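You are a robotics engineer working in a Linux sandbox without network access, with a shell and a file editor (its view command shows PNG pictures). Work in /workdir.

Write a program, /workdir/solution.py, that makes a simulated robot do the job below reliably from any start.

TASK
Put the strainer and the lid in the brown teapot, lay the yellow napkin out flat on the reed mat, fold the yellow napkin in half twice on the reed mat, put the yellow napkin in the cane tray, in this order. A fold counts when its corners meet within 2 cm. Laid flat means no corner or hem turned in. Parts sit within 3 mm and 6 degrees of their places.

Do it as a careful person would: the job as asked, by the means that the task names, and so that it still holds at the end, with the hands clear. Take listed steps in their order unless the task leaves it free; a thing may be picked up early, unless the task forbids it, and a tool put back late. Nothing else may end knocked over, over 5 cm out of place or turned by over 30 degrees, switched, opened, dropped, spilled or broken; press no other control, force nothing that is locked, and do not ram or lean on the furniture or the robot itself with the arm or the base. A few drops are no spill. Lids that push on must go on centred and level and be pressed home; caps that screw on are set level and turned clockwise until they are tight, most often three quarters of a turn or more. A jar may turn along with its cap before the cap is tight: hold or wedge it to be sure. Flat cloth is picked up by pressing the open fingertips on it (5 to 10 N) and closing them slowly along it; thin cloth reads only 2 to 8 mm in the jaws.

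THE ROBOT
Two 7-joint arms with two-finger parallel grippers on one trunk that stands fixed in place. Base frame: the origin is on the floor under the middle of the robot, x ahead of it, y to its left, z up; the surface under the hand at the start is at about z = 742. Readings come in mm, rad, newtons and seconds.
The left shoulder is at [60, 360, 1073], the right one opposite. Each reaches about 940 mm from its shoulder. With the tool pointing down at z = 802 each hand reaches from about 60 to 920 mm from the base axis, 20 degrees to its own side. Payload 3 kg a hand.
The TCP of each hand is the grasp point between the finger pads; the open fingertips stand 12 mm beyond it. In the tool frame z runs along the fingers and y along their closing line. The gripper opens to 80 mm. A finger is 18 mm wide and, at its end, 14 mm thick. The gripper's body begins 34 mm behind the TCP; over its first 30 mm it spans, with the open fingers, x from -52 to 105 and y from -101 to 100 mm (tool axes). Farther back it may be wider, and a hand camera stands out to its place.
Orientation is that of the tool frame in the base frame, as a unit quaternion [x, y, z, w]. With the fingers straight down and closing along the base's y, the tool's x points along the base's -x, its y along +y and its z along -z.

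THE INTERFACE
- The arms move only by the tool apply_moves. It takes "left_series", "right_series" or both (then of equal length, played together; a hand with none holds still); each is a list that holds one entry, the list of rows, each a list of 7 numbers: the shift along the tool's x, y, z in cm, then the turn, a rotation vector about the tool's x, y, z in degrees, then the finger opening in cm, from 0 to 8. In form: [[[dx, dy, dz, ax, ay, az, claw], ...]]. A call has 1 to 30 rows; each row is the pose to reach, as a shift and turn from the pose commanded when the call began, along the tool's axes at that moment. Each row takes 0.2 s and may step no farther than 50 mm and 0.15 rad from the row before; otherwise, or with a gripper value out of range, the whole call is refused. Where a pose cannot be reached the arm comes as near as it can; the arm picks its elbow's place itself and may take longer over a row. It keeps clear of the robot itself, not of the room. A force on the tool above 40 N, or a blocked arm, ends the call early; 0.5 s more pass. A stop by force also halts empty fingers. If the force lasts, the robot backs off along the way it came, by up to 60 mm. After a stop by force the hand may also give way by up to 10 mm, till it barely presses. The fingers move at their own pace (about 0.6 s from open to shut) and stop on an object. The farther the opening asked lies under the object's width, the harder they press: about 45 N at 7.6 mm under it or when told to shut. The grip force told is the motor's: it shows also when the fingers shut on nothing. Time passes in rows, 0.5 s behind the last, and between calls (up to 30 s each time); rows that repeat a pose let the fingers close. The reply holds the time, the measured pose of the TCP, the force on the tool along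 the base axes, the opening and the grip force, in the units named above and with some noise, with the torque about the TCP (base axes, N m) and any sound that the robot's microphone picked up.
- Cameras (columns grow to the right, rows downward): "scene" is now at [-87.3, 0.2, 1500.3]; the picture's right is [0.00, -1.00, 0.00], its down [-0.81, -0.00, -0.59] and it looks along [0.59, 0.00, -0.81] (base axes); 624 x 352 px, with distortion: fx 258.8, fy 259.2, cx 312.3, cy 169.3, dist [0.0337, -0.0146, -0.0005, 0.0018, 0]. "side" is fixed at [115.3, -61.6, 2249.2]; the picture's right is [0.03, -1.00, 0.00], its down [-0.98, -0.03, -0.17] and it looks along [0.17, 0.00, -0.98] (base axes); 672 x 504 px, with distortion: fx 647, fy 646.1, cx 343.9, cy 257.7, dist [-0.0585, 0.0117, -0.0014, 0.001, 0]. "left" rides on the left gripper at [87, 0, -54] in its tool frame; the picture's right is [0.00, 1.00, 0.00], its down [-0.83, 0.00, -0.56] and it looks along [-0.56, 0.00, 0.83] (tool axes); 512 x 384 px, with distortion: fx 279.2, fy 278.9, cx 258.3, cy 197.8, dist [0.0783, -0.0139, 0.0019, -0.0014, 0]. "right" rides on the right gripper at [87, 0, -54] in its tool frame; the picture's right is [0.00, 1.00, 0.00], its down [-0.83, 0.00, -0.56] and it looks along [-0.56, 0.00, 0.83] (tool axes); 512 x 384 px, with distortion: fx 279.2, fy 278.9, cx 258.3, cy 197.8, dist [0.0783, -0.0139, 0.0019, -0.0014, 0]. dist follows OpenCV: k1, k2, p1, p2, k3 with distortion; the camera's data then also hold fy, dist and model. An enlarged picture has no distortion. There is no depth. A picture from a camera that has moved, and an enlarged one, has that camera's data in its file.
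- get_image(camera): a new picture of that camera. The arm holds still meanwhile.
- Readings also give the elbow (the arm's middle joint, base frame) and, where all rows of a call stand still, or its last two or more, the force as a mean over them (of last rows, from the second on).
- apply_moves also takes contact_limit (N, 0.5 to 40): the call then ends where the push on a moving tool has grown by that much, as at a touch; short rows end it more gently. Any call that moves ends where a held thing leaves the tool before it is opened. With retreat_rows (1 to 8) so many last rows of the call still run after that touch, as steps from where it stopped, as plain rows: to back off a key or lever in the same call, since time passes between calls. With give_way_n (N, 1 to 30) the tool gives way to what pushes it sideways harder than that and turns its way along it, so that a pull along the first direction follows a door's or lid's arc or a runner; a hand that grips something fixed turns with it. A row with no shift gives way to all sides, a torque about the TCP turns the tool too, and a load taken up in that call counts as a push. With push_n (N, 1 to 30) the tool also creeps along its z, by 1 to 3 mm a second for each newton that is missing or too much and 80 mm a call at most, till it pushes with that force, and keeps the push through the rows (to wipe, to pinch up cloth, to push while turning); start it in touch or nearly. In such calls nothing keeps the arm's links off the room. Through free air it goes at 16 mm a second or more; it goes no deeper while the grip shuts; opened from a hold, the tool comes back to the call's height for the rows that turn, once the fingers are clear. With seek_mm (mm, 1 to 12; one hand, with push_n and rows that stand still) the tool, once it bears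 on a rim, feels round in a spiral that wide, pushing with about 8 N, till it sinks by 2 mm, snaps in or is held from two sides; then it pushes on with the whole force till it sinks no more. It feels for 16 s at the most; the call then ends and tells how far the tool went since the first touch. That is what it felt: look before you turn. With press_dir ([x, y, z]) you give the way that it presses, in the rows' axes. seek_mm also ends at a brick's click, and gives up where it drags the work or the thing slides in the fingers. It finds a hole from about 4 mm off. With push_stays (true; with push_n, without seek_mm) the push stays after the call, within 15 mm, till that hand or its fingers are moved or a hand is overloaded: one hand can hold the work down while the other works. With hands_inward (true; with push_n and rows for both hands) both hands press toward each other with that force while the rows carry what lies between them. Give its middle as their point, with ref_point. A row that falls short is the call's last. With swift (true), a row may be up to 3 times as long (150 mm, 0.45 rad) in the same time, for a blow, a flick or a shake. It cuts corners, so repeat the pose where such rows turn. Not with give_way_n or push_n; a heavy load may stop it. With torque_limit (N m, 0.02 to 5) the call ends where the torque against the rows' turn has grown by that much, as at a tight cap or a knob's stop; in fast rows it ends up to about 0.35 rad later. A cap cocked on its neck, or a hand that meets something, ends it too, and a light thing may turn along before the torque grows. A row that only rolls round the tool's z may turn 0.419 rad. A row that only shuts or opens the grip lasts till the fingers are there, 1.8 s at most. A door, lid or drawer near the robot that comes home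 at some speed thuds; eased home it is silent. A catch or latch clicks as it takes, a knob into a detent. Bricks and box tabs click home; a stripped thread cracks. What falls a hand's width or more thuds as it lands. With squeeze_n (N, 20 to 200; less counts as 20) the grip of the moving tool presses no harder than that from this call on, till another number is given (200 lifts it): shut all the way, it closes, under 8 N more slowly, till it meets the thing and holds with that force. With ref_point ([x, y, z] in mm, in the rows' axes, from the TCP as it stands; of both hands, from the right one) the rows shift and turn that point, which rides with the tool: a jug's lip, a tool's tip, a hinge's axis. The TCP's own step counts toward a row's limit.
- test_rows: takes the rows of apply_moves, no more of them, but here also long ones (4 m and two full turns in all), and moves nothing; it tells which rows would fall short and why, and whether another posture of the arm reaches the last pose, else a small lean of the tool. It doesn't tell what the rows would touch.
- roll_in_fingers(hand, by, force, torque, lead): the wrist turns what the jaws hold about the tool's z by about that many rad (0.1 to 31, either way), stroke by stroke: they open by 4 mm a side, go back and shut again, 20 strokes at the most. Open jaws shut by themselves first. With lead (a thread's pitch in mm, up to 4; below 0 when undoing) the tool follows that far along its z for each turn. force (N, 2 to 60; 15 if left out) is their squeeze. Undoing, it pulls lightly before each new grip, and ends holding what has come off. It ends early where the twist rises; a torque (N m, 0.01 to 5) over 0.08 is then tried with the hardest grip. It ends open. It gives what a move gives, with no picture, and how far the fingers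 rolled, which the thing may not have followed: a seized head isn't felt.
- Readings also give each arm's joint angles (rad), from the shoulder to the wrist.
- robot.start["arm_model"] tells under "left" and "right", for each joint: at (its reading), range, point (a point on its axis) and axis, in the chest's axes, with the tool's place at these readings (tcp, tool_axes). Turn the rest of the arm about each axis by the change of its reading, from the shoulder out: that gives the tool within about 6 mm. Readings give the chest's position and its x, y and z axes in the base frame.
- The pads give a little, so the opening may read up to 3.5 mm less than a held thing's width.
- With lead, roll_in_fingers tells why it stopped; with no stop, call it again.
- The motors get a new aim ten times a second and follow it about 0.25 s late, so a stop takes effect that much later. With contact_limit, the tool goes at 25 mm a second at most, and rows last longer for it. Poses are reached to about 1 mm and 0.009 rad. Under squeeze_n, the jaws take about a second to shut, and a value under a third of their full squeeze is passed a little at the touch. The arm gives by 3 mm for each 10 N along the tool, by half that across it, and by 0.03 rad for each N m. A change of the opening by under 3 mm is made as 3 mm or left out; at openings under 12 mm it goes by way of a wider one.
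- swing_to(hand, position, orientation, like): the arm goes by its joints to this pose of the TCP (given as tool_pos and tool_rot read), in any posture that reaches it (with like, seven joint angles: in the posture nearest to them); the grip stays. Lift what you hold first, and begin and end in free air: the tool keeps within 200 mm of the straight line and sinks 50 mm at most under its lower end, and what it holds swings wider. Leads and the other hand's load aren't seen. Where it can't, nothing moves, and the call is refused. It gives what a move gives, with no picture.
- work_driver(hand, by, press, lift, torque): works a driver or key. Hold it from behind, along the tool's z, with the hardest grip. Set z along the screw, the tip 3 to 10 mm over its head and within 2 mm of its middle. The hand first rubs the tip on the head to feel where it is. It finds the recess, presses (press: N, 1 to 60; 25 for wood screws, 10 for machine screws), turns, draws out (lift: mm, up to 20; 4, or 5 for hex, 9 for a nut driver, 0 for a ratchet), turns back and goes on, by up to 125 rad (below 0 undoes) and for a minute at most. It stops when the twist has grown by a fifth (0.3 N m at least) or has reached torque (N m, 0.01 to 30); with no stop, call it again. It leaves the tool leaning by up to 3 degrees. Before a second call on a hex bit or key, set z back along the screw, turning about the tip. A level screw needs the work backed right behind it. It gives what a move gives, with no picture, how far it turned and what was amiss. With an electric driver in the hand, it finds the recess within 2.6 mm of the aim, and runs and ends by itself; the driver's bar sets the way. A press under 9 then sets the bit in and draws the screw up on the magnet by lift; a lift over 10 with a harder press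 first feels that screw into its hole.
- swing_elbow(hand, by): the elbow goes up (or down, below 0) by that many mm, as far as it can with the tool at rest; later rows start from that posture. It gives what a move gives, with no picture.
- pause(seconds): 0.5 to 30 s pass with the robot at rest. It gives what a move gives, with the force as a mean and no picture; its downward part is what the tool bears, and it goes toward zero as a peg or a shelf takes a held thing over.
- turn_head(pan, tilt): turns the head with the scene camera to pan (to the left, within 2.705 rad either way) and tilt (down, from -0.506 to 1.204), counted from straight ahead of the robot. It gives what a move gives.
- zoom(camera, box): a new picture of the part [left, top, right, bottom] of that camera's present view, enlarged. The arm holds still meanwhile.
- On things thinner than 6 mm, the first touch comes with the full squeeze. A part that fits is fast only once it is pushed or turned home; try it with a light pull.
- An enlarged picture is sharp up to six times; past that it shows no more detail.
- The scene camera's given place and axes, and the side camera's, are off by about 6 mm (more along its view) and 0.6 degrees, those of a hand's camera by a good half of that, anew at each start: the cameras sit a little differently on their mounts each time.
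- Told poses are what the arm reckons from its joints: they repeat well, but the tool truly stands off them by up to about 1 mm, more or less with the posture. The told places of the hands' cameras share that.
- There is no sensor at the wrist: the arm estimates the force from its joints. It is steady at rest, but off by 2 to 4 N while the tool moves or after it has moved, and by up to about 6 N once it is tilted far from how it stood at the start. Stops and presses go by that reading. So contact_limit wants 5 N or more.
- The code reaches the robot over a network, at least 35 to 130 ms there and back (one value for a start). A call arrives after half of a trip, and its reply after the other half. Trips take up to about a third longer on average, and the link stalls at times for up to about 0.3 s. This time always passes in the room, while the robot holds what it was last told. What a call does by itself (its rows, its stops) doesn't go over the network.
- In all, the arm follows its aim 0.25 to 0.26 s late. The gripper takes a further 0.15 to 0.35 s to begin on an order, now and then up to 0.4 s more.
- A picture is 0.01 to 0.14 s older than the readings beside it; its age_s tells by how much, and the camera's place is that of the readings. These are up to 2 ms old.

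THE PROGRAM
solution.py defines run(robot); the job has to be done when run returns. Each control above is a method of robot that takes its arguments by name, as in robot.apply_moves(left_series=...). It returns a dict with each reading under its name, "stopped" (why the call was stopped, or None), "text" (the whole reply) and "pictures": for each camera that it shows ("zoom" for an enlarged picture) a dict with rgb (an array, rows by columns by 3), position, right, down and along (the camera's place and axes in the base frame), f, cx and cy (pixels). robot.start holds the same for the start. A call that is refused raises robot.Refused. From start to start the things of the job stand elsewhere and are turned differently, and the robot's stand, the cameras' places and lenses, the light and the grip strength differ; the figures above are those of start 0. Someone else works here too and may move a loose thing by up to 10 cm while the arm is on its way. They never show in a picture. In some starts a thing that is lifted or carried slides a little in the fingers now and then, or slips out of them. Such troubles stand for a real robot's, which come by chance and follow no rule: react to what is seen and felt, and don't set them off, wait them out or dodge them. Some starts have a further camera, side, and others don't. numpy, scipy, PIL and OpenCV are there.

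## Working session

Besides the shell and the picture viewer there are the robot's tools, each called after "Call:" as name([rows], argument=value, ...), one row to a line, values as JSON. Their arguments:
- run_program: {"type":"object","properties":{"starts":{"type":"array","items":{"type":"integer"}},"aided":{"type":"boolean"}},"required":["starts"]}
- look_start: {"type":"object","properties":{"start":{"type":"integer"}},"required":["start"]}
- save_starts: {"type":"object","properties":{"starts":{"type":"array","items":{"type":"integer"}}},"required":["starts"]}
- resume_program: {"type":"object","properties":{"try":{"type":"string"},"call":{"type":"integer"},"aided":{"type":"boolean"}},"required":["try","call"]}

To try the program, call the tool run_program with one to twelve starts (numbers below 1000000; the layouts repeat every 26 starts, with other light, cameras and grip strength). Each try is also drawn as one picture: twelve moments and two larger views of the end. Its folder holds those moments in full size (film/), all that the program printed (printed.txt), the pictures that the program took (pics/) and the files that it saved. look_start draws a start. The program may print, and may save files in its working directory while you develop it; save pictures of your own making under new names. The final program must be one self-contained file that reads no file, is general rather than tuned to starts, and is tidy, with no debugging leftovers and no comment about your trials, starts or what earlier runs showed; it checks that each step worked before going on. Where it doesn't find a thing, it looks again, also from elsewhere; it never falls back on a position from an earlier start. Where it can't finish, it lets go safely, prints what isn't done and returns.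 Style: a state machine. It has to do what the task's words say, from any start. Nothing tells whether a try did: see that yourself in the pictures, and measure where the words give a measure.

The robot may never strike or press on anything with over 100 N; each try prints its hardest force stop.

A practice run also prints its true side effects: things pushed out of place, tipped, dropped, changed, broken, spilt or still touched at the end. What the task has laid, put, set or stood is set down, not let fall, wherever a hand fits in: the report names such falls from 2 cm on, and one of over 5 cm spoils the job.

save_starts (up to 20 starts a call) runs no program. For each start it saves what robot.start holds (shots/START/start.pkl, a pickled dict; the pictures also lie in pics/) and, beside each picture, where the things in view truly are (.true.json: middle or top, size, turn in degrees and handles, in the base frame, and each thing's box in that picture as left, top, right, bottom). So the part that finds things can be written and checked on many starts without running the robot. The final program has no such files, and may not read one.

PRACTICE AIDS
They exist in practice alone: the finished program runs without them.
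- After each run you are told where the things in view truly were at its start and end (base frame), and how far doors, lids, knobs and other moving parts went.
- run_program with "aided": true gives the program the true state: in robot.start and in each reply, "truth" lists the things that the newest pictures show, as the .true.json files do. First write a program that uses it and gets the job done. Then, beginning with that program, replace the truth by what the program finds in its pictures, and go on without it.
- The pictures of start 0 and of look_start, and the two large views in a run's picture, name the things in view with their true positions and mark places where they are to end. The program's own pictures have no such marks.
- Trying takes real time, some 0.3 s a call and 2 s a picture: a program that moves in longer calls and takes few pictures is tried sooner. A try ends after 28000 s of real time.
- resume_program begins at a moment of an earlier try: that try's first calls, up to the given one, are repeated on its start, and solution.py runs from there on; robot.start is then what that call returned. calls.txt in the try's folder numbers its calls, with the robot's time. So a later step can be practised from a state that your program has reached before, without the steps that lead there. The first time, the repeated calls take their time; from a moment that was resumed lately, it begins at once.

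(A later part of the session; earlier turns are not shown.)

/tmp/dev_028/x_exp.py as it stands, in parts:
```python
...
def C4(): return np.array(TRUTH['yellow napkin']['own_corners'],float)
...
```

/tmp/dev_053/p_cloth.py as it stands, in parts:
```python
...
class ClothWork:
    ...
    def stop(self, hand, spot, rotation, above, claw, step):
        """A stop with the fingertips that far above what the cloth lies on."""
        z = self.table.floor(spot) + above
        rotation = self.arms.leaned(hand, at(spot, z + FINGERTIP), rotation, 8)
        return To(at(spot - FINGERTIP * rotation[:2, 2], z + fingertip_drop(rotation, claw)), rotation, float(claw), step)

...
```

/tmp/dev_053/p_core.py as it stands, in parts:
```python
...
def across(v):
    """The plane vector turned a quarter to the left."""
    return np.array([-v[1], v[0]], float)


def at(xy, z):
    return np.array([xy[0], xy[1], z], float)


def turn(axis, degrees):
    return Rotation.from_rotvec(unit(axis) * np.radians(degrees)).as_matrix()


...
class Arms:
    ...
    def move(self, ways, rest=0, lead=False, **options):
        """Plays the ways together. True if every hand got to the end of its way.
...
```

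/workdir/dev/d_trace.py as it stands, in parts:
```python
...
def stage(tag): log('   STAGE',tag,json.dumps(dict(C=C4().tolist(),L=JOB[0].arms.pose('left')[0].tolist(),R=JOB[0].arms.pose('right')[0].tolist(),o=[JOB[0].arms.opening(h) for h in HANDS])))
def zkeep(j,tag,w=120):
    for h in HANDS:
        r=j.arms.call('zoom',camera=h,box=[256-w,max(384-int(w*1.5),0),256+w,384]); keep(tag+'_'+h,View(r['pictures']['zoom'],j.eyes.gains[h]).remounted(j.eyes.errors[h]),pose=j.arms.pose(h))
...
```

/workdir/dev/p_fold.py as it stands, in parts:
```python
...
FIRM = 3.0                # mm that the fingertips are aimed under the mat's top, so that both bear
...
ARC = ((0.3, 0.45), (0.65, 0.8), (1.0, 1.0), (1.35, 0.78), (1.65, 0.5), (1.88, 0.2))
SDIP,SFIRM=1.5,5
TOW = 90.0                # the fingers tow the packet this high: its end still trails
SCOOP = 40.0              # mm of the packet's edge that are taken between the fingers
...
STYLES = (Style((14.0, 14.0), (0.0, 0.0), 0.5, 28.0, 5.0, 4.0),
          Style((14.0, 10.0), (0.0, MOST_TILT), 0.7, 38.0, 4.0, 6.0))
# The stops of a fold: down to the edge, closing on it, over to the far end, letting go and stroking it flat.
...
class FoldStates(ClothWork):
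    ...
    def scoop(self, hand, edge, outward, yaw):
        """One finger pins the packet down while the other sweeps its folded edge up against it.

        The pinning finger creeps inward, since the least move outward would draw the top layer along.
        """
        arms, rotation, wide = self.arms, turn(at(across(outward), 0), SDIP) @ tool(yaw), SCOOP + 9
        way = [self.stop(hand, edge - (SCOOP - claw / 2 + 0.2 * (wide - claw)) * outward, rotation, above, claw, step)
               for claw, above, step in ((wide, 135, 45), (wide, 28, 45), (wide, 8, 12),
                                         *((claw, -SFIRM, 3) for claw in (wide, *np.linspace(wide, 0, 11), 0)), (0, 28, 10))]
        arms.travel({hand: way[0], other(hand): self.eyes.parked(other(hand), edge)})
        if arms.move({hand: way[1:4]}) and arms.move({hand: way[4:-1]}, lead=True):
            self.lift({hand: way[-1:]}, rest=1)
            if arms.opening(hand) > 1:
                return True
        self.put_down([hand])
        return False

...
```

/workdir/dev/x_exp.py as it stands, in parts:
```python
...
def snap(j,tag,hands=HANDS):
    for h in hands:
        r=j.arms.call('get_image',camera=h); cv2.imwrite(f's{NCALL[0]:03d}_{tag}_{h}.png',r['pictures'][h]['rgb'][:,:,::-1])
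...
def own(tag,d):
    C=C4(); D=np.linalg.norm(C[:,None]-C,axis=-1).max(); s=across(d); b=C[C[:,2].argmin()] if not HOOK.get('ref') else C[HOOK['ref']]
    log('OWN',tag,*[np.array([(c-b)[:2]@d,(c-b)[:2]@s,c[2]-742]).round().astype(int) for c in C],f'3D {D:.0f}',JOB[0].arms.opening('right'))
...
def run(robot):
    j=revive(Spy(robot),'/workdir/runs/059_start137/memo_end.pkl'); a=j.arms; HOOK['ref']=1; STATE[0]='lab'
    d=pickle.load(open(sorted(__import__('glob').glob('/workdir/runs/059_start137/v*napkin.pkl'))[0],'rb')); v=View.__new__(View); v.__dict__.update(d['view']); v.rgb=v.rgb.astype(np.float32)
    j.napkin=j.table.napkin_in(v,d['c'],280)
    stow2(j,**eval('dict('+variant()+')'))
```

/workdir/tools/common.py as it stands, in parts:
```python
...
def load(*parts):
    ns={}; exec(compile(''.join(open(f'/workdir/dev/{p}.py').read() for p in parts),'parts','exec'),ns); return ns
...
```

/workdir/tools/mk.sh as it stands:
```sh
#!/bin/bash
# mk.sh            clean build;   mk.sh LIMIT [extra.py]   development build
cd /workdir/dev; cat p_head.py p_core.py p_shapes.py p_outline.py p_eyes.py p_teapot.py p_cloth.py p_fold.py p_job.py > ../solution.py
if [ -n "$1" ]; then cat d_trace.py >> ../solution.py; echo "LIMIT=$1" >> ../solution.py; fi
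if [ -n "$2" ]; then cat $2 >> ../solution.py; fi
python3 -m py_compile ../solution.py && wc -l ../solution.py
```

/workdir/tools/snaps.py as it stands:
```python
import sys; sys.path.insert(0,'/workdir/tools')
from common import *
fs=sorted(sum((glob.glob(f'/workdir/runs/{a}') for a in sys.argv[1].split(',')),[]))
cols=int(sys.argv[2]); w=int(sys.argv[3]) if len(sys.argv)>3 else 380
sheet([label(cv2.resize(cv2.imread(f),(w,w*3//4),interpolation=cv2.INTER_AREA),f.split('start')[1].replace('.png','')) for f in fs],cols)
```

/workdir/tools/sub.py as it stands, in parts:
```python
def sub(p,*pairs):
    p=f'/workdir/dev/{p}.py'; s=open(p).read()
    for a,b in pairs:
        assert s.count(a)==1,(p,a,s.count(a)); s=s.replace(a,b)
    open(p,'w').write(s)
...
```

```bash
cd /workdir/dev; cat d_trace.py x_lab2.py; cat ../tools/stages.py ../tools/seq.py ../tools/closes.py ../tools/common.py
```

```text
# ======== development only
import os, time, pickle, re, json, traceback
np.set_printoptions(precision=1, suppress=True, linewidth=200)
T0=time.time(); LOG=open('log.txt','a'); START=int((re.findall(r'start(\d+)',os.getcwd()) or [0])[-1])
TRUTH={}; NCALL=[0]; NOW=[0.]; STATE=['']; JOB=[None]; HOOK={}
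def log(*a): print(f'[{NCALL[0]} {NOW[0]:.0f}s {time.time()-T0:.0f}]',*a,file=LOG,flush=True)
def note_truth(r):
    for t in r.get('truth',[]): TRUTH[t['name']]=t
def cloth():
    n=TRUTH.get('yellow napkin')
    if not n: return ''
    C=np.array(n['own_corners']); D=np.linalg.norm(C[:,None]-C,axis=-1)
    return f"open {n['lies_open']} near {np.sort(D,1)[:,1].max():.0f} all {D.max():.0f} {C.astype(int).tolist()}"
def parts(): return [(k[-6:],TRUTH[k]['centre'],TRUTH[k]['tilt']) for k in ('teapot strainer','brown teapot lid','brown teapot') if k in TRUTH]
def hands(): 
    a=JOB[0].arms; return ' '.join(f"{h[0].upper()}{a.pose(h)[0]} F{a.force(h)} o{a.opening(h)} g{a.grip(h)}" for h in HANDS)
class Spy:
    def __init__(s,robot): s.r=robot; s.start=robot.start; s.Refused=robot.Refused; note_truth(robot.start)
    def __getattr__(s,name):
        def f(**a):
            NCALL[0]+=1
            try: r=getattr(s.r,name)(**a)
            except s.Refused as e: log('   REFUSED',name,str(e)[:200]); raise
            note_truth(r); NOW[0]=r.get('t',NOW[0])
            if name=='apply_moves' and HOOK.get('text'): log(r['text'][:1500])
            if name=='swing_to': log('   SWING',a['hand'],'like' in a)
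            if r.get('stopped'): log('   STOP',r['stopped'][:90],[r.get(h+'_opening') for h in HANDS])
            if name in('apply_moves','test_rows') and ('short' in r['text'] or 'sound' in r['text']): log('   TEXT' if name!='test_rows' else '   TEST',[l[:170] for l in r['text'].split('\n') if 'short' in l or 'sound' in l])
            if name=='apply_moves' and ('push_n' in a or 'contact_limit' in a): log('   moved',{k:v for k,v in a.items() if k in('push_n','contact_limit')},*[f"{h[0].upper()}{np.array(r[h+'_tool_pos'])} F{np.array(r[h+'_ft_force'])} o{r[h+'_opening']}" for h in HANDS if h+'_series' in a])
            return r
        return f
def wrap_method(cls,name,after):
    old=getattr(cls,name)
    def new(self,*a,**k):
        r=old(self,*a,**k); after(self,r,*a,**k); return r
    new.__name__=name; setattr(cls,name,new)
def _moved(s,r,ways,*a,**k):
    off={h:(round(dist(s.pose(h)[0],s.aim[h][0]),1),round(float(Rotation.from_matrix(s.aim[h][1].T@s.pose(h)[1]).magnitude()),3)) for h in ways}
    if not r or any(a>3.5 and s.pose(h)[0][2]>775 or b>.03 for h,(a,b) in off.items()): log('   move',r,off)
wrap_method(Arms,'move',_moved)
def keep(tag,view,**more):
    t=JOB[0].table
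    pickle.dump(dict(view={**view.__dict__,'rgb':view.rgb.astype(np.float16)},truth=dict(TRUTH),state=STATE[0],mat=t.mat,tray=t.tray,tray_yaw=t.tray_yaw,pot=t.pot,**more),open(f'v{NCALL[0]:04d}_{STATE[0]}_{tag}.pkl','wb'))
LAST=[None]
def _seen(s,r,cam,*a): LAST[0]=(r,cam); (STATE[0] in('survey','find_part','pick_part','seat_part','check_seat','fold_once','fold_again','stow') and keep(cam,r))
wrap_method(Eyes,'view',_seen); wrap_method(Eyes,'close_up',_seen)
def quadlog(o):
    if o.area<7e4: return ''
    q=np.array([f.point for f in o.flaws()[::2]]); return 'L'+str(np.r_[np.linalg.norm(np.roll(q,-1,0)-q,axis=1),dist(q[0],q[2]),dist(q[1],q[3])].round().astype(int))
def _napkin(s,o):
    keep('napkin',LAST[0][0],hand=LAST[0][1],c=o.middle,did=HOOK.get('did',''),held=s.held); b=o.box()
    log('NAPKIN after',HOOK.get('did',''),'area',round(o.area/841),'box',np.linalg.norm(b[1:],axis=1),'flaws',np.array([f.size for f in o.flaws()]) if o.area>7e4 else '',cloth(),quadlog(o))
wrap_method(ClothWork,'see_napkin',_napkin)
def _closer(s,o):
    if STATE[0] in('check_fold','check_stowed'):
        h=LAST[0][1]; keep('close',s.eyes.close_up(h,at(o.middle,MAT_Z),175 if s.folds==1 else 115),hand=h,c=o.middle,did=HOOK.get('did',''),folds=s.folds,crease=s.crease_side)
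wrap_method(ClothWork,'see_napkin',_closer)
wrap_method(ClothWork,'pinch',lambda s,r,g: log('   pinch',r,[(x.spot,round(x.yaw),x.tilt,int(x.out.any())) for x in g.values()],[s.arms.opening(h) for h in g]))
wrap_method(ClothWork,'press',lambda s,r,g: log('   press',[(round(float(r[h]-s.touch(g[h])[2]),1),float(s.arms.force(h)[2])) for h in g]))
wrap_method(ClothWork,'slide',lambda s,r,*a,**k: log('   slide',r,*a))
wrap_method(ClothWork,'lift',lambda s,r,w,**k: log('   lift',r,[(s.arms.opening(h),s.arms.grip(h)) for h in w],cloth() if STATE[0][:4] in('fold','stow') else ''))
def C4(): return np.array(TRUTH['yellow napkin']['own_corners'],float)
def stage(tag): log('   STAGE',tag,json.dumps(dict(C=C4().tolist(),L=JOB[0].arms.pose('left')[0].tolist(),R=JOB[0].arms.pose('right')[0].tolist(),o=[JOB[0].arms.opening(h) for h in HANDS])))
def zkeep(j,tag,w=120):
    for h in HANDS:
        r=j.arms.call('zoom',camera=h,box=[256-w,max(384-int(w*1.5),0),256+w,384]); keep(tag+'_'+h,View(r['pictures']['zoom'],j.eyes.gains[h]).remounted(j.eyes.errors[h]),pose=j.arms.pose(h))
def _over(s,stops):
    stage('grip')
    for k in range(len(stops)):
        if not s.arms.move(s.joined(stops[k:k+1])): return False
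        stage(f'arc{k}')
    return True
if HOOK.get('split',True): FoldStates.carry_over=_over
def _letgo(s,plan):
    s.arms.move(s.joined(plan.opening[:6]),lead=True); stage('open'); s.arms.move(s.joined(plan.opening[6:])); s.arms.move(s.joined(plan.stroke),lead=True)
FoldStates.let_go=_letgo
_fold=FoldStates.fold
def _fold2(s,quad): log('   QUAD',json.dumps(np.round(quad,1).tolist())); stage('start'); return _fold(s,quad)
FoldStates.fold=_fold2
wrap_method(FoldStates,'stow',lambda s,r: stage('stowed'))
wrap_method(FoldStates,'scoop',lambda s,r,*a: stage('scooped'))
wrap_method(FoldStates,'fold',lambda s,r,*a: (stage('done'),log('   fold',r.__name__,s.napkin_at,s.crease_side)))
wrap_method(TeapotStates,'see_part',lambda s,r,*a,**k: log('   see',r,parts()[int(s.part is LID):][:1]))
wrap_method(Table,'pot_in',lambda s,r,*a: log('   pot',r,parts()))
wrap_method(Table,'find_mat',lambda s,r: log('   mat',s.mat,TRUTH.get('reed mat',{}).get('top'),s.eyes.errors['left'],s.eyes.errors['right']))
wrap_method(Table,'find_tray',lambda s,r: log('   tray',s.tray,s.tray_yaw,TRUTH.get('cane tray',{}).get('centre')))
MEMO=('chance','tries','steps_done','spot','foot','hand','clutter','napkin_at','held','stalls','widest','misses','quad','cures','folds','crease_side')
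def memo(j): return dict(job={k:getattr(j,k) for k in MEMO},lid=j.part is LID,table={k:getattr(j.table,k) for k in('mat','tray','pot','tray_yaw')},eyes=dict(errors=j.eyes.errors,gains=j.eyes.gains,mount=j.eyes.mount,lens={h:v.__dict__ for h,v in j.eyes.lens.items()}),start={k:j.arms.robot.start[k] for k in('arm_model','chest position','pictures')},claw=j.arms.claw,aim=j.arms.aim,truth=dict(TRUTH))
def drive(j,state,limit):
    JOB[0]=j; prev=''
    try:
        while state and NOW[0]<limit and state.__name__!=HOOK.get('until'):
            STATE[0]=n=state.__name__
            if n in('spread','check_fold','find_part','check_stowed'): pickle.dump(memo(j),open(f'memo{NCALL[0]:04d}_{n}.pkl','wb'))
            if n in('drag','lay','comb','iron','tauten','turn_round','fold_once','fold_again','turn_strip','draw_near','stow','knead') or n=='centre' and prev!='comb': HOOK['did']=n+(str(j.worst) if n in('comb','iron') else '')
            log('STATE',n,*(parts() if n in('check_seat','part_slipped') or n=='spread' and 'did' not in HOOK else []))
            state=state(); prev=n
            if state is None and HOOK.get('again'): log('DONE',cloth()); j.tries.clear(); state=j.start_over
    except Stuck as e: log('STUCK',e); print('Stuck',e)
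    except Exception: log('CRASH',traceback.format_exc()); print(traceback.format_exc())
    j.withdraw(); log('END',j.steps_done,cloth()); print('steps',j.steps_done,'t',NOW[0])
def revive(robot,path):
    m=pickle.load(open(path,'rb')); r=robot.pause(seconds=0.5); robot.start={**r,**m['start']}; TRUTH.update(m['truth']); j=Job(robot)
    for k,v in m['job'].items(): setattr(j,k,v)
    for k,v in m['table'].items(): setattr(j.table,k,v)
    j.part=LID if m['lid'] else STRAINER; j.eyes.errors=m['eyes']['errors']; j.eyes.gains=m['eyes']['gains']; j.eyes.mount=m['eyes']['mount'];  JOB[0]=j; return j
def run(robot):
    j=Job(Spy(robot)); drive(j,j.survey,LIMIT)

def variant():
    p='/workdir/dev/queue.txt'; q=open(p).read().split(); open(p,'w').write(' '.join(q[1:])); log('VARIANT',q[0]); return q[0]
def snap(j,tag,hands=HANDS):
    for h in hands:
        r=j.arms.call('get_image',camera=h); cv2.imwrite(f's{NCALL[0]:03d}_{tag}_{h}.png',r['pictures'][h]['rgb'][:,:,::-1])
def zs(j,tag,h,w=110):
    r=j.arms.call('zoom',camera=h,box=[256-w,max(384-int(1.5*w),0),256+w,384]); cv2.imwrite(f's{NCALL[0]:03d}_{tag}_{h}.png',r['pictures']['zoom']['rgb'][:,:,::-1])
def feel(j,h,spot,tag,yaw=0,claw=0.,dip=0):
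    a=j.arms; R=turn(at(along(yaw),0),dip)@tool(yaw); P=lambda z,s=20:To(at(spot,MAT_Z+fingertip_drop(R,claw)+z),R,claw,s)
    a.move({h:[P(40,45),P(10)]},rest=2); out=[f'F0 {a.force(h)[2]:.1f} dz {a.pose(h)[0][2]-P(10).position[2]:.1f}']
    for z in(3,1,-1,-3,-5):
        a.move({h:[P(z,4)]},rest=2); out.append(f'{z}:({a.pose(h)[0][2]-P(0).position[2]:.1f},{a.force(h)[2]:.0f}N)')
    a.move({h:[P(40)]}); log('FEEL',tag,*out)
def tips(tag,j,h,d):
    M=np.array([[*d,0],[*across(d),0],[0,0,1]]); p=j.arms.pose(h)[0]; C=C4(); C=C[np.linalg.norm(C-p,axis=1)<90]
    log('TIPS',tag,'z',round(p[2]-742-12,1),'F',j.arms.force(h),'o',j.arms.opening(h),*[(M@(c-p)).round().astype(int) for c in C])
def scoop1(j,h,tip,d,side,dip,firm=3,pin=28,inset=14,tag='t',grow=0,pics=True):
    """one upright hand on the corner tip; d inward along the strip, side inward across it"""
    a=j.arms; yaw=heading(side); wide=pin+8
    def S(c,above,step=3,more=0,dip=dip):
        R=turn(at(across(d),0),-dip)@tool(yaw); return j.stop(h,tip+inset*side+(pin+more-c/2)*d,R,above,c,step)
    a.travel({h:S(wide,130,45),other(h):j.eyes.parked(other(h),tip)})
    a.move({h:[S(wide,30,40),S(wide,8,14),S(wide,-firm)]},rest=1); tips('down',j,h,d); pics and zs(j,tag+'a',h)
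    cs=np.linspace(wide,0,12)
    a.move({h:[S(c,-firm,dip=dip+grow*(1-c/wide)) for c in (wide,*cs[:7])]},lead=True,rest=1); tips('half',j,h,d); pics and zs(j,tag+'b',h)
    a.move({h:[S(c,-firm,dip=dip+grow*(1-c/wide)) for c in (*cs[6:],0)]},lead=True,rest=1); tips('shut',j,h,d); pics and zs(j,tag+'c',h)
    j.lift({h:[S(0,5),S(0,22,8,8)]},rest=1); tips('lift',j,h,d); zs(j,tag+'d',h,200)
    return S
def scoop2(j,h,tip,d,side,dip,firm=3,pin=28,inset=14,tag='t',tries=3):
    a=j.arms; yaw=heading(side); wide=pin+8
    def S(c,above,step=3,more=0):
        R=turn(at(across(d),0),-dip)@tool(yaw); return j.stop(h,tip+inset*side+(pin+more-c/2)*d,R,above,c,step)
    a.travel({h:S(wide,130,45),other(h):j.eyes.parked(other(h),tip)})
    a.move({h:[S(wide,30,40),S(wide,8,14),S(wide,-firm)]}); tips('down',j,h,d)
    for k in range(tries):
        if k:
            a.move({h:[S(0,5,10),S(0,0)]+[S(c,0,6) for c in np.linspace(8,wide,6)]+[S(wide,0),S(wide,-firm)]},lead=True); tips('open',j,h,d); zs(j,tag+f'{k}o',h)
        a.move({h:[S(c,-firm) for c in (wide,*np.linspace(wide,0,12),0)]},lead=True); tips('shut',j,h,d)
        j.lift({h:[S(0,5),S(0,22,8,8)]},rest=1); tips('lift',j,h,d); zs(j,tag+f'{k}l',h,140)
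        C=C4(); C=C[np.linalg.norm(C-a.pose(h)[0],axis=1)<90]
        if C[:,2].min()>755 and a.opening(h)<4.5: break
    a.move({h:[S(0,5,10),S(0,2),S(24,2),S(24,2),S(24,40,12)]})
def own(tag,d):
    C=C4(); D=np.linalg.norm(C[:,None]-C,axis=-1).max(); s=across(d); b=C[C[:,2].argmin()] if not HOOK.get('ref') else C[HOOK['ref']]
    log('OWN',tag,*[np.array([(c-b)[:2]@d,(c-b)[:2]@s,c[2]-742]).round().astype(int) for c in C],f'3D {D:.0f}',JOB[0].arms.opening('right'))
def stow2(j,bite=40,dip=1.5,firm=5,tow=90,release='pin',side2=0,pics=True,tail=None):
    arms=a=j.arms; table=j.table; hand='right'
    middle,*sides=j.napkin.box(); side=max(sides,key=lambda s:abs(unit(s)@j.crease_side)); v=unit(side)*np.sign(side@j.crease_side)
    u=across(v)*np.sign(across(v)@(C4()[:,:2].mean(0)-middle)); outward=-u if side2 else v
    direction=along(table.tray_yaw-90); edge=j.napkin.nearest(middle+outward*74+(side2-1 if side2 else 0)*v)
    end=table.tray-50*along(table.tray_yaw)+(NAPKIN/4-bite+8)*direction; swing=wrap(heading(direction)-heading(outward))
    yaw=min((heading(outward)+90,heading(outward)-90),key=lambda y:max(abs(arms.roll(hand,edge,y)),abs(arms.roll(hand,end,y+swing))))
    D=lambda:-turn(UP,yaw_of(a.pose(hand)[1])-yaw)[:2,:2]@v
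    R,wide=turn(at(across(outward),0),dip)@tool(yaw),bite+9
    way=[j.stop(hand,edge-(bite-c/2+.1*(wide-c))*outward,R,above,c,step) for c,above,step in((wide,135,45),(wide,28,45),(wide,8,12),*((c,-firm,3) for c in(wide,*np.linspace(wide,0,12),0)),(0,28,10))]
    a.travel({hand:way[0],other(hand):j.eyes.parked(other(hand),edge)}); own('start',D())
    a.move({hand:way[1:4]}); a.move({hand:way[4:-1]},lead=True); own('shut',D()); j.lift({hand:way[-1:]},rest=1); own('lift',D()); pics and snap(j,'lift',[hand])
    knots=np.array([arms.aim[hand][0][:2],edge+10*outward+30*direction,end-280*direction,end-220*direction]); way=[]
    for share in np.linspace(0,1,9)[1:]:
        spot=np.array([1,3,3,1])*share**np.arange(4)*(1-share)**np.arange(3,-1,-1)@knots; point=at(spot,MAT_Z+FINGERTIP+30+(tow-30)*share)
        way.append(To(point,arms.leaned(hand,point,tool(yaw+swing*min(1.4*share,1))),step=20))
    way+=[To(at(end-back*direction,TRAY_Z+FINGERTIP+above),step=step) for back,above,step in tail or((165,tow-3,20),(75,tow-3,18),(42,56,15),(15,28,15),(0,9,8))]
    for k0,k1 in[(0,8)]+[(k,k+1) for k in range(8,len(way))]:
        a.move({hand:way[k0:k1]}); own(f'tow{k1}',D())
        if pics and k1 in(10,13): snap(j,f'tow{k1}',[hand])
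    R=a.aim[hand][1]
    if release=='pin':
        R2=turn(at(across(direction),0),-1.)@R
        a.move({hand:[j.stop(hand,end,R,-2,0,4)]*2}); own('pressed',D())
        a.move({hand:[j.stop(hand,end+c/2*direction,R2,-2,c,5) for c in np.linspace(0,bite+14,10)]},lead=True,rest=1); own('opened',D()); pics and snap(j,'opened',[hand])
    else:
        a.move({hand:[To(),To(at(end+12*direction,a.aim[hand][0][2]),claw=24.,step=4),To()]}); own('opened',D()); pics and snap(j,'opened',[hand])
    a.move({hand:[To(a.raised(hand,TRAY_Z+50),step=10),To(a.raised(hand,SAFE_HEIGHT),step=25)]}); own('away',D()); snap(j,'away',[hand])
import sys,glob,re,json,numpy as np
np.set_printoptions(precision=0,suppress=True,linewidth=220)
def folds(f):
    cur=None; var=''
    for l in open(f):
        if 'VARIANT' in l: var=l.split('VARIANT')[1].strip()
        if 'STATE fold_' in l: cur=dict(kind=l.split()[-1],var=var,st={})
        elif cur is not None and ' QUAD ' in l: cur['Q']=np.array(json.loads(l.split('QUAD')[1]))
        elif cur is not None and ' STAGE ' in l:
            m=re.search(r'STAGE (\S+) (.*)',l); cur['st'][m[1]]={k:np.array(v) for k,v in json.loads(m[2]).items()}
            if m[1]=='done':
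                if 'grip' in cur['st']: yield cur
                cur=None
def i(v): return '('+','.join(f'{x:.0f}' for x in v)+')'
if __name__=='__main__':
  for kind in('fold_once','fold_again'):
    print(kind)
    for f in sorted(glob.glob(f'/workdir/runs/{sys.argv[1]}*/log.txt')):
        for c in folds(f):
            if c['kind']!=kind: continue
            Q=c['Q']; d=(Q[1:3].mean(0)-Q[[0,3]].mean(0)); d/=np.linalg.norm(d); s=np.array([-d[1],d[0]]); M=np.array([[*d,0],[*s,0],[0,0,1]])
            S=c['st']; C0=S['start']['C']; last=[k for k in S if k.startswith('arc')][-1]
            out=[f.split('start')[1].split('/')[0].rjust(3),'V'+c['var'],'o',str(S['grip']['o'].tolist())]
            if kind=='fold_once':
                idx=[np.linalg.norm(C0[:,:2]-q,axis=1).argmin() for q in Q]
                out+=['len',i([np.linalg.norm(C0[idx[a]]-C0[idx[b]]) for a,b in((0,1),(3,2),(0,3),(1,2))])]
                for a,b,h in((0,1,'R'),(3,2,'L')):
                    a,b=idx[a],idx[b]
                    out+=['|',h,'tip',i(M@(S['grip']['C'][a]-S['grip'][h])),'drag',i((M@(S[last]['C'][b]-C0[b]))[:2]),'sw',i((M@(S['done']['C'][b]-S[last]['C'][b]))[:2]),'err',i(M@(S['done']['C'][a]-S['done']['C'][b]))]
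            else:
                o=np.argsort(C0[:,:2]@d); src,dst=o[:2],o[2:]; h='R' if (C0[src,:2].mean(0)-Q.mean(0))@s<0 else 'L'
                out+=[h,'pre',i(M@(C0[src[0]]-C0[src[1]])),i(M@(C0[dst[0]]-C0[dst[1]])),'tips',*[i(M@(S['grip']['C'][a]-S['grip'][h])) for a in src],'drag',*[i((M@(S[last]['C'][b]-C0[b]))[:2]) for b in dst],'end',*[i(M@(S['done']['C'][a]-S['done']['C'][dst].mean(0))) for a in (*src,dst[0])]]
            print(*out)
import sys,glob,re
for f in sorted(glob.glob(f'/workdir/runs/{sys.argv[1]}*/log.txt')):
    out=[]
    for l in open(f):
        m=re.search(r'\[(\d+) (\d+)s.*NAPKIN after (\S*) area (\d+).*flaws (\[.*?\])? open (\S+) near (\d+) all (\d+)',l)
        if m:
            d=m[3]; x=f"{d}:{m[6][1:] if m[6][0]=='0' else m[6]}"
            if m[5]: x+='/'+str(int(max(map(float,m[5][1:-1].split()))))
            if d[:4] in('fold','stow'): x+=f"({m[7] if d=='fold_once' else m[8]})@{m[2]}"
            if not out or out[-1].split('@')[0]!=x.split('@')[0]: out.append(x)
        elif 'STUCK' in l or 'CRASH' in l: out.append(l.strip()[:70])
        elif 'pinch False' in l: out.append('MISS')
        elif 'slide False' in l: out.append('noslide')
        elif 'part_slipped' in l: out.append('slip')
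        elif ' DONE ' in l: out.append('DONE')
        elif 'STOP' in l and 'as much as' not in l and 'held thing' not in l: out.append('STOP')
        elif ' END ' in l: out.append('END'+l.split('END')[1][:2]+' t='+l.split()[1])
    print(f.split('/')[-2][4:],' '.join(out)); print()
import sys; sys.path.insert(0,'/workdir/tools')
from common import *
ns=allns()
# closes.py cols width half RUNGLOB did1,did2 : plans of the close pictures, true corners marked
cols,w,half=map(int,sys.argv[1:4]); ims=[]
for run in sys.argv[4].split(','):
  for r in sorted(glob.glob(f'/workdir/runs/{run}')):
    last=None
    for f in sorted(glob.glob(r+'/v*close.pkl')):
        d=ld(ns,f)
        if d['did'] not in sys.argv[5].split(','): continue
        Cn=np.array(d['truth']['yellow napkin']['own_corners'],float)
        p=ns['Plan'](d['v'],d['c'],half,746,2*half/w); im=bgr(p.rgb*1.0)
        for k,c in enumerate(Cn):
            ray=c-d['v'].position; q=d['v'].position+ray*(746-d['v'].position[2])/ray[2]
            u=p.pixels(q).astype(int); cv2.circle(im,tuple(map(int,u)),2,[(0,0,255),(0,160,0),(255,0,0),(255,0,255)][k],-1)
        im=np.ascontiguousarray(im[::-1,::-1]); label(im,r.split('start')[-1]+' '+d['did'][-5:]+str([round(c[2]-742) for c in Cn])+f" {np.linalg.norm(Cn[:,None]-Cn,axis=-1).max():.0f}"); ims.append(im)
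sheet(ims,cols)
import sys, glob, pickle, numpy as np, cv2, re
def load(*parts):
    ns={}; exec(compile(''.join(open(f'/workdir/dev/{p}.py').read() for p in parts),'parts','exec'),ns); return ns
def mkview(ns,d):
    v=ns['View'].__new__(ns['View']); v.__dict__.update(d); v.rgb=v.rgb.astype(np.float32); return v
def sheet(ims,cols,out='/tmp/m.png',w=None):
    if w: ims=[cv2.resize(i,(w,int(w*i.shape[0]/i.shape[1])),interpolation=cv2.INTER_AREA) for i in ims]
    H=max(i.shape[0] for i in ims); W=max(i.shape[1] for i in ims); o=[]
    for i in ims:
        if i.ndim==2: i=np.dstack([i]*3)
        c=np.zeros((H,W,3),np.uint8); c[:i.shape[0],:i.shape[1]]=i; o.append(c)
    while len(o)%cols: o.append(o[0]*0)
    cv2.imwrite(out,np.vstack([np.hstack(o[k:k+cols]) for k in range(0,len(o),cols)]))
np.set_printoptions(precision=2, suppress=True, linewidth=200)
def allns(): return load('p_head','p_core','p_shapes','p_outline','p_eyes','p_teapot','p_cloth','p_fold','p_job')
def C(T,n): t=T[n]; return np.array(t.get('centre') or t['top'],float)
def bgr(rgb): return np.clip(rgb[:,:,::-1],0,255).astype(np.uint8).copy()
def label(im,t,y=14): cv2.putText(im,t,(2,y),0,.45,(0,0,0),3); cv2.putText(im,t,(2,y),0,.45,(255,255,255),1); return im
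def ld(ns,f): d=pickle.load(open(f,'rb')); d['v']=mkview(ns,d['view']); return d
```

```bash
cd /workdir/dev; diff x_lab2.py x_exp.py; cat ../tools/sub.py; cat x_again.py x_until.py; cat p_teapot.py
```

```text
74a75,79
> def run(robot):
>     j=revive(Spy(robot),'/workdir/runs/059_start137/memo_end.pkl'); a=j.arms; HOOK['ref']=1; STATE[0]='lab'
>     d=pickle.load(open(sorted(__import__('glob').glob('/workdir/runs/059_start137/v*napkin.pkl'))[0],'rb')); v=View.__new__(View); v.__dict__.update(d['view']); v.rgb=v.rgb.astype(np.float32)
>     j.napkin=j.table.napkin_in(v,d['c'],280)
>     stow2(j,**eval('dict('+variant()+')'))
def sub(p,*pairs):
    p=f'/workdir/dev/{p}.py'; s=open(p).read()
    for a,b in pairs:
        assert s.count(a)==1,(p,a,s.count(a)); s=s.replace(a,b)
    open(p,'w').write(s)
def between(p,a,b,new):
    f=f'/workdir/dev/{p}.py'; s=open(f).read(); i=s.index(a); j=s.index(b,i) if b else len(s); open(f,'w').write(s[:i]+new+s[j:])
HOOK['again']=True
HOOK['until']='spread'


# ---------------------------------------------------------------- the strainer and the lid

class TeapotStates:
    """The left hand fetches a part to the mat, the right hand seats it in the teapot."""

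    LOW_CARRY = 16.0

    def find_part(self):
        self.count("finding the " + self.part.name, 10)
        for place in self.table.places(self.spot):
            view = self.eyes.view(self.eyes.go_over(at(place, MAT_Z)))
            self.spot = find_round(view, self.part.look, place, 330, self.table.floor, self.table.pot)
            if self.spot is not None:
                self.note_clutter(view, place)
                return self.pick_part
        raise Stuck(f"the {self.part.name} was not found standing on the table")

    def note_clutter(self, view, place):
        """Notes what a carried part has to keep clear of, as (point, room, height)."""
        napkin = self.table.napkin_in(view, place, 380, 2.0)
        lid = find_round(view, LID.look, place, 330, self.table.floor, self.table.pot) if self.part is STRAINER else None
        if napkin.found:
            self.napkin_at = napkin.middle
            self.clutter["napkin"] = [(point, 45.0, 65.0) for point in napkin.edge[::15]]
        if lid is not None:
            self.clutter["lid"] = [(lid[:2], 85.0, LID.height)]

    def lift_over(self, points):
        """How high a part has to be carried along these points."""
        heights = [height for things in self.clutter.values() for point, room, height in things
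                   if np.linalg.norm(points - point, axis=1).min() < room]
        return self.LOW_CARRY + max(heights + [TRAY_RIM_Z - TABLE_Z] * int(self.table.in_tray(points, 35).any()), default=0.0)

    def grasp_point(self, spot, rotation):
        return spot + (self.part.grip - 6) * UP - 6 * rotation[:, 2] + 6 * rotation[2, 0] * rotation[:, 0]

    def choose_hand(self):
        """The right hand, held as the teapot needs it, if it reaches the part so; else the left."""
        rotation = self.arms.leaned("right", at(self.table.pot, 840), tool(90))
        if self.arms.spare("right", self.grasp_point(self.spot, rotation), rotation) > 0:
            return "right", rotation
        bearing = self.arms.bearing("left", self.spot)
        options = [tool(bearing)] + [tool(bearing - 180, -tilt) for tilt in range(4, 49, 2)]
        return "left", next((r for r in options if self.arms.spare("left", self.grasp_point(self.spot, r), r) > -6), options[-1])

    def pick_part(self):
        self.count("gripping the " + self.part.name, 14)
        arms, part = self.arms, self.part
        self.hand, rotation = hand, _ = self.choose_hand()
        hover, back = self.grasp_point(self.spot, rotation) - 75 * rotation[:, 2], -rotation[:, 2]
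        above = at(hover, max(hover[2], SAFE_HEIGHT))
        arms.travel({hand: To(above, arms.leaned(hand, above, rotation), part.claw),
                     other(hand): self.eyes.parked(other(hand), self.spot)})
        arms.move({hand: [To(hover, rotation)]}, rest=1)
        seen = self.see_part(hand, 75)
        if seen is None:
            return self.find_part
        moved, self.spot = dist(seen, self.spot), seen
        if moved > 25:
            return self.pick_part
        grasp = self.grasp_point(seen, rotation)
        grasp += at(unit(back[:2]), 0) * np.clip(-arms.spare(hand, grasp, rotation) - 18, 0, 14)
        arms.move({hand: [To(grasp + 30 * back, step=25)]})
        arrived = arms.move({hand: [To(grasp, step=5)]}, contact_limit=7)
        still = self.see_part(hand, 45, least=0.26)
        if arrived and still is not None and dist(still, seen) < 8:
            offset = seen - arms.pose(hand)[0]
            self.foot = offset - rotation[:, 1] * (offset @ rotation[:, 1])
            arms.move({hand: [To(claw=0.0), To()]}, squeeze_n=25)
            if self.holds_part():
                return self.seat_part if hand == "right" else self.set_part_on_mat
        self.let_part_go()
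        return self.pick_part

    def on_pot(self, spot):
        return dist(spot[:2], self.table.pot) < 30

    def see_part(self, hand, half, **options):
        view = self.eyes.close_up(hand, self.spot + self.part.look.height * UP, half)
        if self.on_pot(self.spot):
            return self.lid_on_pot(view)
        return find_round(view, self.part.look, self.spot, half, self.table.floor, self.table.pot, **options)

    def lid_on_pot(self, view):
        """The foot of the lid on the teapot, by its knob or else by its rim."""
        found = (find_round(view, look, self.table.pot, 25, lambda _: LID.seat, least=least) for look, least in ((KNOB, 0.6), (SEATED_LID, 0.35)))
        return next((foot for foot in found if foot is not None), None)

    def holds_part(self):
        return abs(self.arms.opening(self.hand) - self.part.width) < 3

    def let_part_go(self):
        position, rotation = self.arms.aim[self.hand]
        self.arms.move({self.hand: [To(claw=self.part.claw), To(), To(position - 70 * rotation[:, 2], step=25)]}, squeeze_n=200)

    def carry(self, *feet, step=28.0, **options):
        """Takes the part's foot through these points. True if it is still in the fingers."""
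        self.arms.move({self.hand: [To(foot - self.foot, step=step) for foot in feet]}, **options)
        self.spot = self.arms.pose(self.hand)[0] + self.foot
        return self.holds_part()

    def part_slipped(self):
        self.arms.move({self.hand: [To(self.arms.shifted(self.hand, 50 * UP), step=25)]}, squeeze_n=200)
        return self.check_seat if dist(self.spot[:2], self.table.pot) < 90 else self.find_part

    def set_part_on_mat(self):
        """Puts the part down where both hands reach it."""
        def way(goal):
            return np.linspace(start[:2], goal, 25)

        start = self.spot
        goals = [self.table.mat + (x, y) for x in range(-150, 151, 30) for y in range(-60, 151, 30)]
        goal = min(goals, key=lambda g: dist(g, (590, -20)) + 3 * self.lift_over(way(g)) + 30 * self.lift_over(g[None]))
        height = TABLE_Z + self.lift_over(way(goal))
        if not (self.carry(at(start[:2] + 5 * unit(goal - start[:2]), height), step=12)
                and self.carry(at(goal, height), at(goal, MAT_Z + 13))
                and self.carry(at(goal, MAT_Z - 5), step=4, contact_limit=5)):
            return self.part_slipped
        self.let_part_go()
        self.spot = at(goal, MAT_Z)
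        return self.pick_part

    def seat_part(self):
        """Carries the part low to the teapot, looks at its mouth, and lowers the part until it bears."""
        part, table = self.part, self.table
        start, over = self.spot, (825.0 if part is STRAINER else STRAINER.seat + STRAINER.height) + 20
        gate = table.pot + unit(start[:2] - table.pot) * min(210, dist(start[:2], table.pot))
        low = max(TABLE_Z + self.lift_over(np.linspace(start[:2], gate, 25)), start[2] + self.LOW_CARRY)
        if not (self.carry(at(start, low), step=12) and self.carry(at(gate, low), at(gate, over))):
            return self.part_slipped
        for _ in range(2):
            if not self.carry(at(table.pot + (0, 50), over), rest=1):
                return self.part_slipped
            pot = table.pot_in(self.eyes.close_up("right", at(table.pot, over - 22), 60), table.pot, 60)
            if pot is None:
                break
            table.pot = pot
            if not self.carry(at(pot, over - 2), step=20):
                return self.part_slipped
            self.arms.settle("right")
            aim = self.arms.aim["right"][0] + self.foot
            if not self.carry(at(aim, part.seat - 6), step=5, contact_limit=6):
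                return self.part_slipped
            if -4 < self.spot[2] - part.seat < (20 if part is STRAINER else 4.5):
                self.let_part_go()
                return self.check_seat
            if not self.carry(at(aim, over), step=12):
                return self.part_slipped
        return self.put_part_back if self.carry(at(table.pot + (0, 210), over)) else self.part_slipped

    def put_part_back(self):
        following = self.set_part_on_mat()
        self.table.find_tray()
        return following

    def check_seat(self):
        table = self.table
        view = self.eyes.close_up(self.eyes.go_over(at(table.pot, 840), "right", 90, 170), at(table.pot, 840), 70)
        ring = find_round(view, STRAINER.look, table.pot, 70, lambda _: STRAINER.seat)
        if self.part is STRAINER and ring is not None:
            table.pot, self.part = ring[:2], LID
            self.spot = None
            self.clutter.pop("lid", None)
            self.done("put the strainer in the teapot")
            return self.find_part
        lid = self.lid_on_pot(view) if self.part is LID and ring is None else None
        if lid is None:
            return self.find_part
        if dist(lid[:2], table.pot) > 2.6:
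            self.spot = lid
            return self.pick_part
        self.done("put the lid on the teapot")
        return self.spread
```

```bash
cd /workdir/dev; python3 - <<'E'
s=open('x_lab2.py').read()
s=s.replace("pics=True,tail=None):","pics=True,tail=None,strokes=()):")
s+='''    for pin,off,above in strokes:
        R=a.aim[hand][1]; su=across(direction)*np.sign(across(direction)@(C4()[:,:2].mean(0)-end))
        S=lambda c,z,st:j.stop(hand,end+(pin-c/2)*direction+off*su,R,z,c,st)
        a.move({hand:[S(4,50,35),S(4,12,14),S(4,above,3)]}); own('down',D())
        a.move({hand:[S(c,above,9) for c in np.linspace(4,76,14)]},lead=True); own('stroked',D())
        a.move({hand:[S(76,45,12),S(76,100,30)]}); own('up',D()); snap(j,'stroked',[hand])
'''
open('x_lab2.py','w').write(s)
e=open('x_exp.py').read(); open('x_exp.py','w').write(s+e[e.index('def run(robot)'):])
E
echo "release='x',pics=False,strokes=((15,40,1),(-15,40,1),(-15,40,-2))" > queue.txt; cd ..; tools/mk.sh 640 x_exp.py
```

```text
1781 ../solution.py
```

Call:
resume_program(try="059_start137", call=170, aided=true)

```text
start 137: the program ran to its end; ended at 348 s after 26 calls; force stops 1, the hardest at 40 N; side effects: none; picture: runs/066_start137/film.png
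truly, at the start (base frame, mm): teapot strainer middle [672.0, 234.0, 768.0], turned -63.0 degrees; brown teapot lid middle [681.0, 424.0, 756.0], turned 13.0 degrees; yellow napkin middle [468.0, 339.0, 760.0], its own corners [[391.0, 335.0, 741.0], [465.0, 270.0, 741.0], [586.0, 335.0, 741.0], [418.0, 376.0, 759.0]], 22% lying open; reed mat top [565.0, -20.0, 742.0], turned 0.0 degrees; tea tray top [547.0, -370.0, 745.0], turned -90.0 degrees; brown teapot middle [670.0, -370.0, 785.0], turned -90.0 degrees; cane tray middle [547.0, -370.0, 751.0], turned -90.0 degrees
truly, at the end (base frame, mm): brown teapot lid middle [671.0, -367.0, 846.0], turned 10.0 degrees; yellow napkin middle [509.0, -291.0, 757.0], its own corners [[449.0, -249.0, 748.0], [452.0, -249.0, 747.0], [449.0, -252.0, 763.0], [455.0, -243.0, 768.0]], 17% lying open; reed mat top [565.0, -20.0, 742.0], turned 0.0 degrees; cane tray middle [549.0, -357.0, 751.0], turned -93.0 degrees; brown teapot middle [672.0, -364.0, 785.0], turned -93.0 degrees
```

```bash
cd /workdir; cat runs/066*/log.txt | cut -c1-200; python3 tools/snaps.py '066*/s0*.png' 4 400
```

```text
[1 297s 2] VARIANT release='x',pics=False,strokes=((15,40,1),(-15,40,1),(-15,40,-2))
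[2 300s 6] OWN start [5 2 4] [0 0 1] [-8  3  9] [-2  1 14] 3D 14 48.8
[4 306s 35] OWN shut [5 1 4] [0 0 1] [-7  3  9] [-1  1 14] 3D 14 10.2
[5 308s 42]    lift True [(8.9, 18.1)] 
[5 308s 42] OWN lift [5 2 4] [0 0 1] [-10   3   9] [-3  0 14] 3D 15 8.9
[6 313s 72] OWN tow8 [6 1 3] [0 0 1] [-10   6   3] [-1  0 13] 3D 17 6.3
[7 314s 80] OWN tow9 [5 2 3] [0 0 1] [-11   6   3] [-3  1 13] 3D 16 6.3
[8 316s 88] OWN tow10 [6 2 9] [0 0 4] [-7  6 25] [ 5  0 25] 3D 23 6.3
[9 317s 96] OWN tow11 [-1  2 14] [0 0 4] [-15   6  11] [-7  0 18] 3D 18 6.3
[10 318s 104] OWN tow12 [2 2 8] [0 0 4] [-15   6  12] [-7  0 18] 3D 18 6.3
[11 319s 113] OWN tow13 [1 2 8] [0 0 4] [-16   5  12] [-8  0 18] 3D 19 6.3
[12 321s 121] OWN opened [2 2 8] [0 0 4] [-16   6  12] [-8  0 18] 3D 19 24.1
[13 323s 124] OWN away [2 2 8] [0 0 4] [-16   6  12] [-8  0 18] 3D 19 24.1
[15 325s 133] OWN down [2 2 9] [0 0 4] [-20   8  12] [-8  0 19] 3D 23 4.3
[16 330s 157] OWN stroked [0 2 6] [0 0 3] [-5  3  7] [ 1 -2 16] 3D 13 75.9
[17 332s 164] OWN up [0 2 5] [0 0 4] [-5  3  7] [ 1 -2 16] 3D 12 76.2
[19 334s 167] OWN down [0 2 5] [0 0 4] [-5  3  7] [ 1 -2 16] 3D 12 3.6
[20 338s 181] OWN stroked [1 3 6] [0 0 5] [ 4  2 24] [ 9 -4 26] 3D 23 76.2
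[21 340s 189] OWN up [0 3 7] [0 0 5] [-2  3 22] [ 7 -3 27] 3D 23 76.2
[23 342s 194] OWN down [0 3 6] [0 0 5] [-2  3 22] [ 7 -3 26] 3D 22 4.6
[24 346s 208]    STOP stopped in row 9 (right hand): the force on the tool passed its limit at 40 N (the reading [79.9, 48.5]
[24 346s 208]    move False {'right': (0.0, 0.0)}
[24 346s 208] OWN stroked [0 3 6] [0 0 5] [-3  3 21] [ 6 -3 26] 3D 22 48.5
[25 348s 210] OWN up [0 3 6] [0 0 5] [-3  3 21] [ 6 -3 26] 3D 22 76.6
```

View /tmp/m.png

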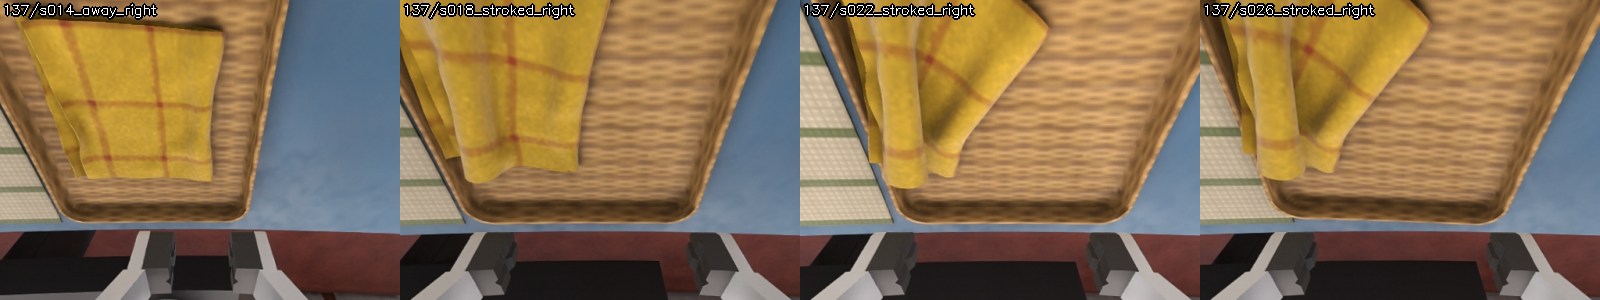

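```bash
cd /workdir; python3 - <<'E'
import pickle
m=pickle.load(open('runs/059_start137/memo_end.pkl','rb')); print(m['table']); print(m['truth']['cane tray']); print(m['truth'].get('tea tray'))
E
ls runs/066*/ runs/066*/film
```

```text
{'mat': array([564.73499491, -20.9930838 ]), 'tray': array([ 549.73499491, -370.9930838 ]), 'pot': array([ 667.99229845, -372.64571463]), 'tray_yaw': 0}
{'name': 'cane tray', 'centre': [547.0, -370.0, 751.0], 'size': [220.0, 360.0, 22.0], 'yaw': -90.0, 'tilt': 0, 'foot_top_z': [740.0, 762.0]}
{'name': 'tea tray', 'top': [547.0, -370.0, 745.0], 'size': [206.0, 346.0], 'yaw': -90.0}
runs/066_start137/:
calls.txt
film
film.png
log.txt
pics
printed.txt
s014_away_right.png
s018_stroked_right.png
s022_stroked_right.png
s026_stroked_right.png
solution.py

runs/066_start137/film:
00_295s.png
01_295s.png
02_313s.png
03_313s.png
04_313s.png
05_330s.png
06_330s.png
07_348s.png
08_348s.png
09_348s.png
10_348s.png
11_348s.png
```

```bash
cd /workdir; python3 - <<'E'
import sys; sys.path.insert(0,'tools')
from sub import *
sub('p_fold',("SDIP,SFIRM=1.5,5\n",""),("turn(at(across(outward), 0), SDIP)","turn(at(across(outward), 0), 1.5)"),("(claw, -SFIRM, 3)","(claw, -FIRM - 2, 3)"),("0.7, 38.0, 4.0, 6.0","0.7, 38.0, 8.0, 6.0"))
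sub('d_trace',("    stage('grip')\n","    stage('grip')\n    if s.folds: zkeep(s,'lift',200)\n"))
E
tools/mk.sh 700
```

```text
1696 ../solution.py
```

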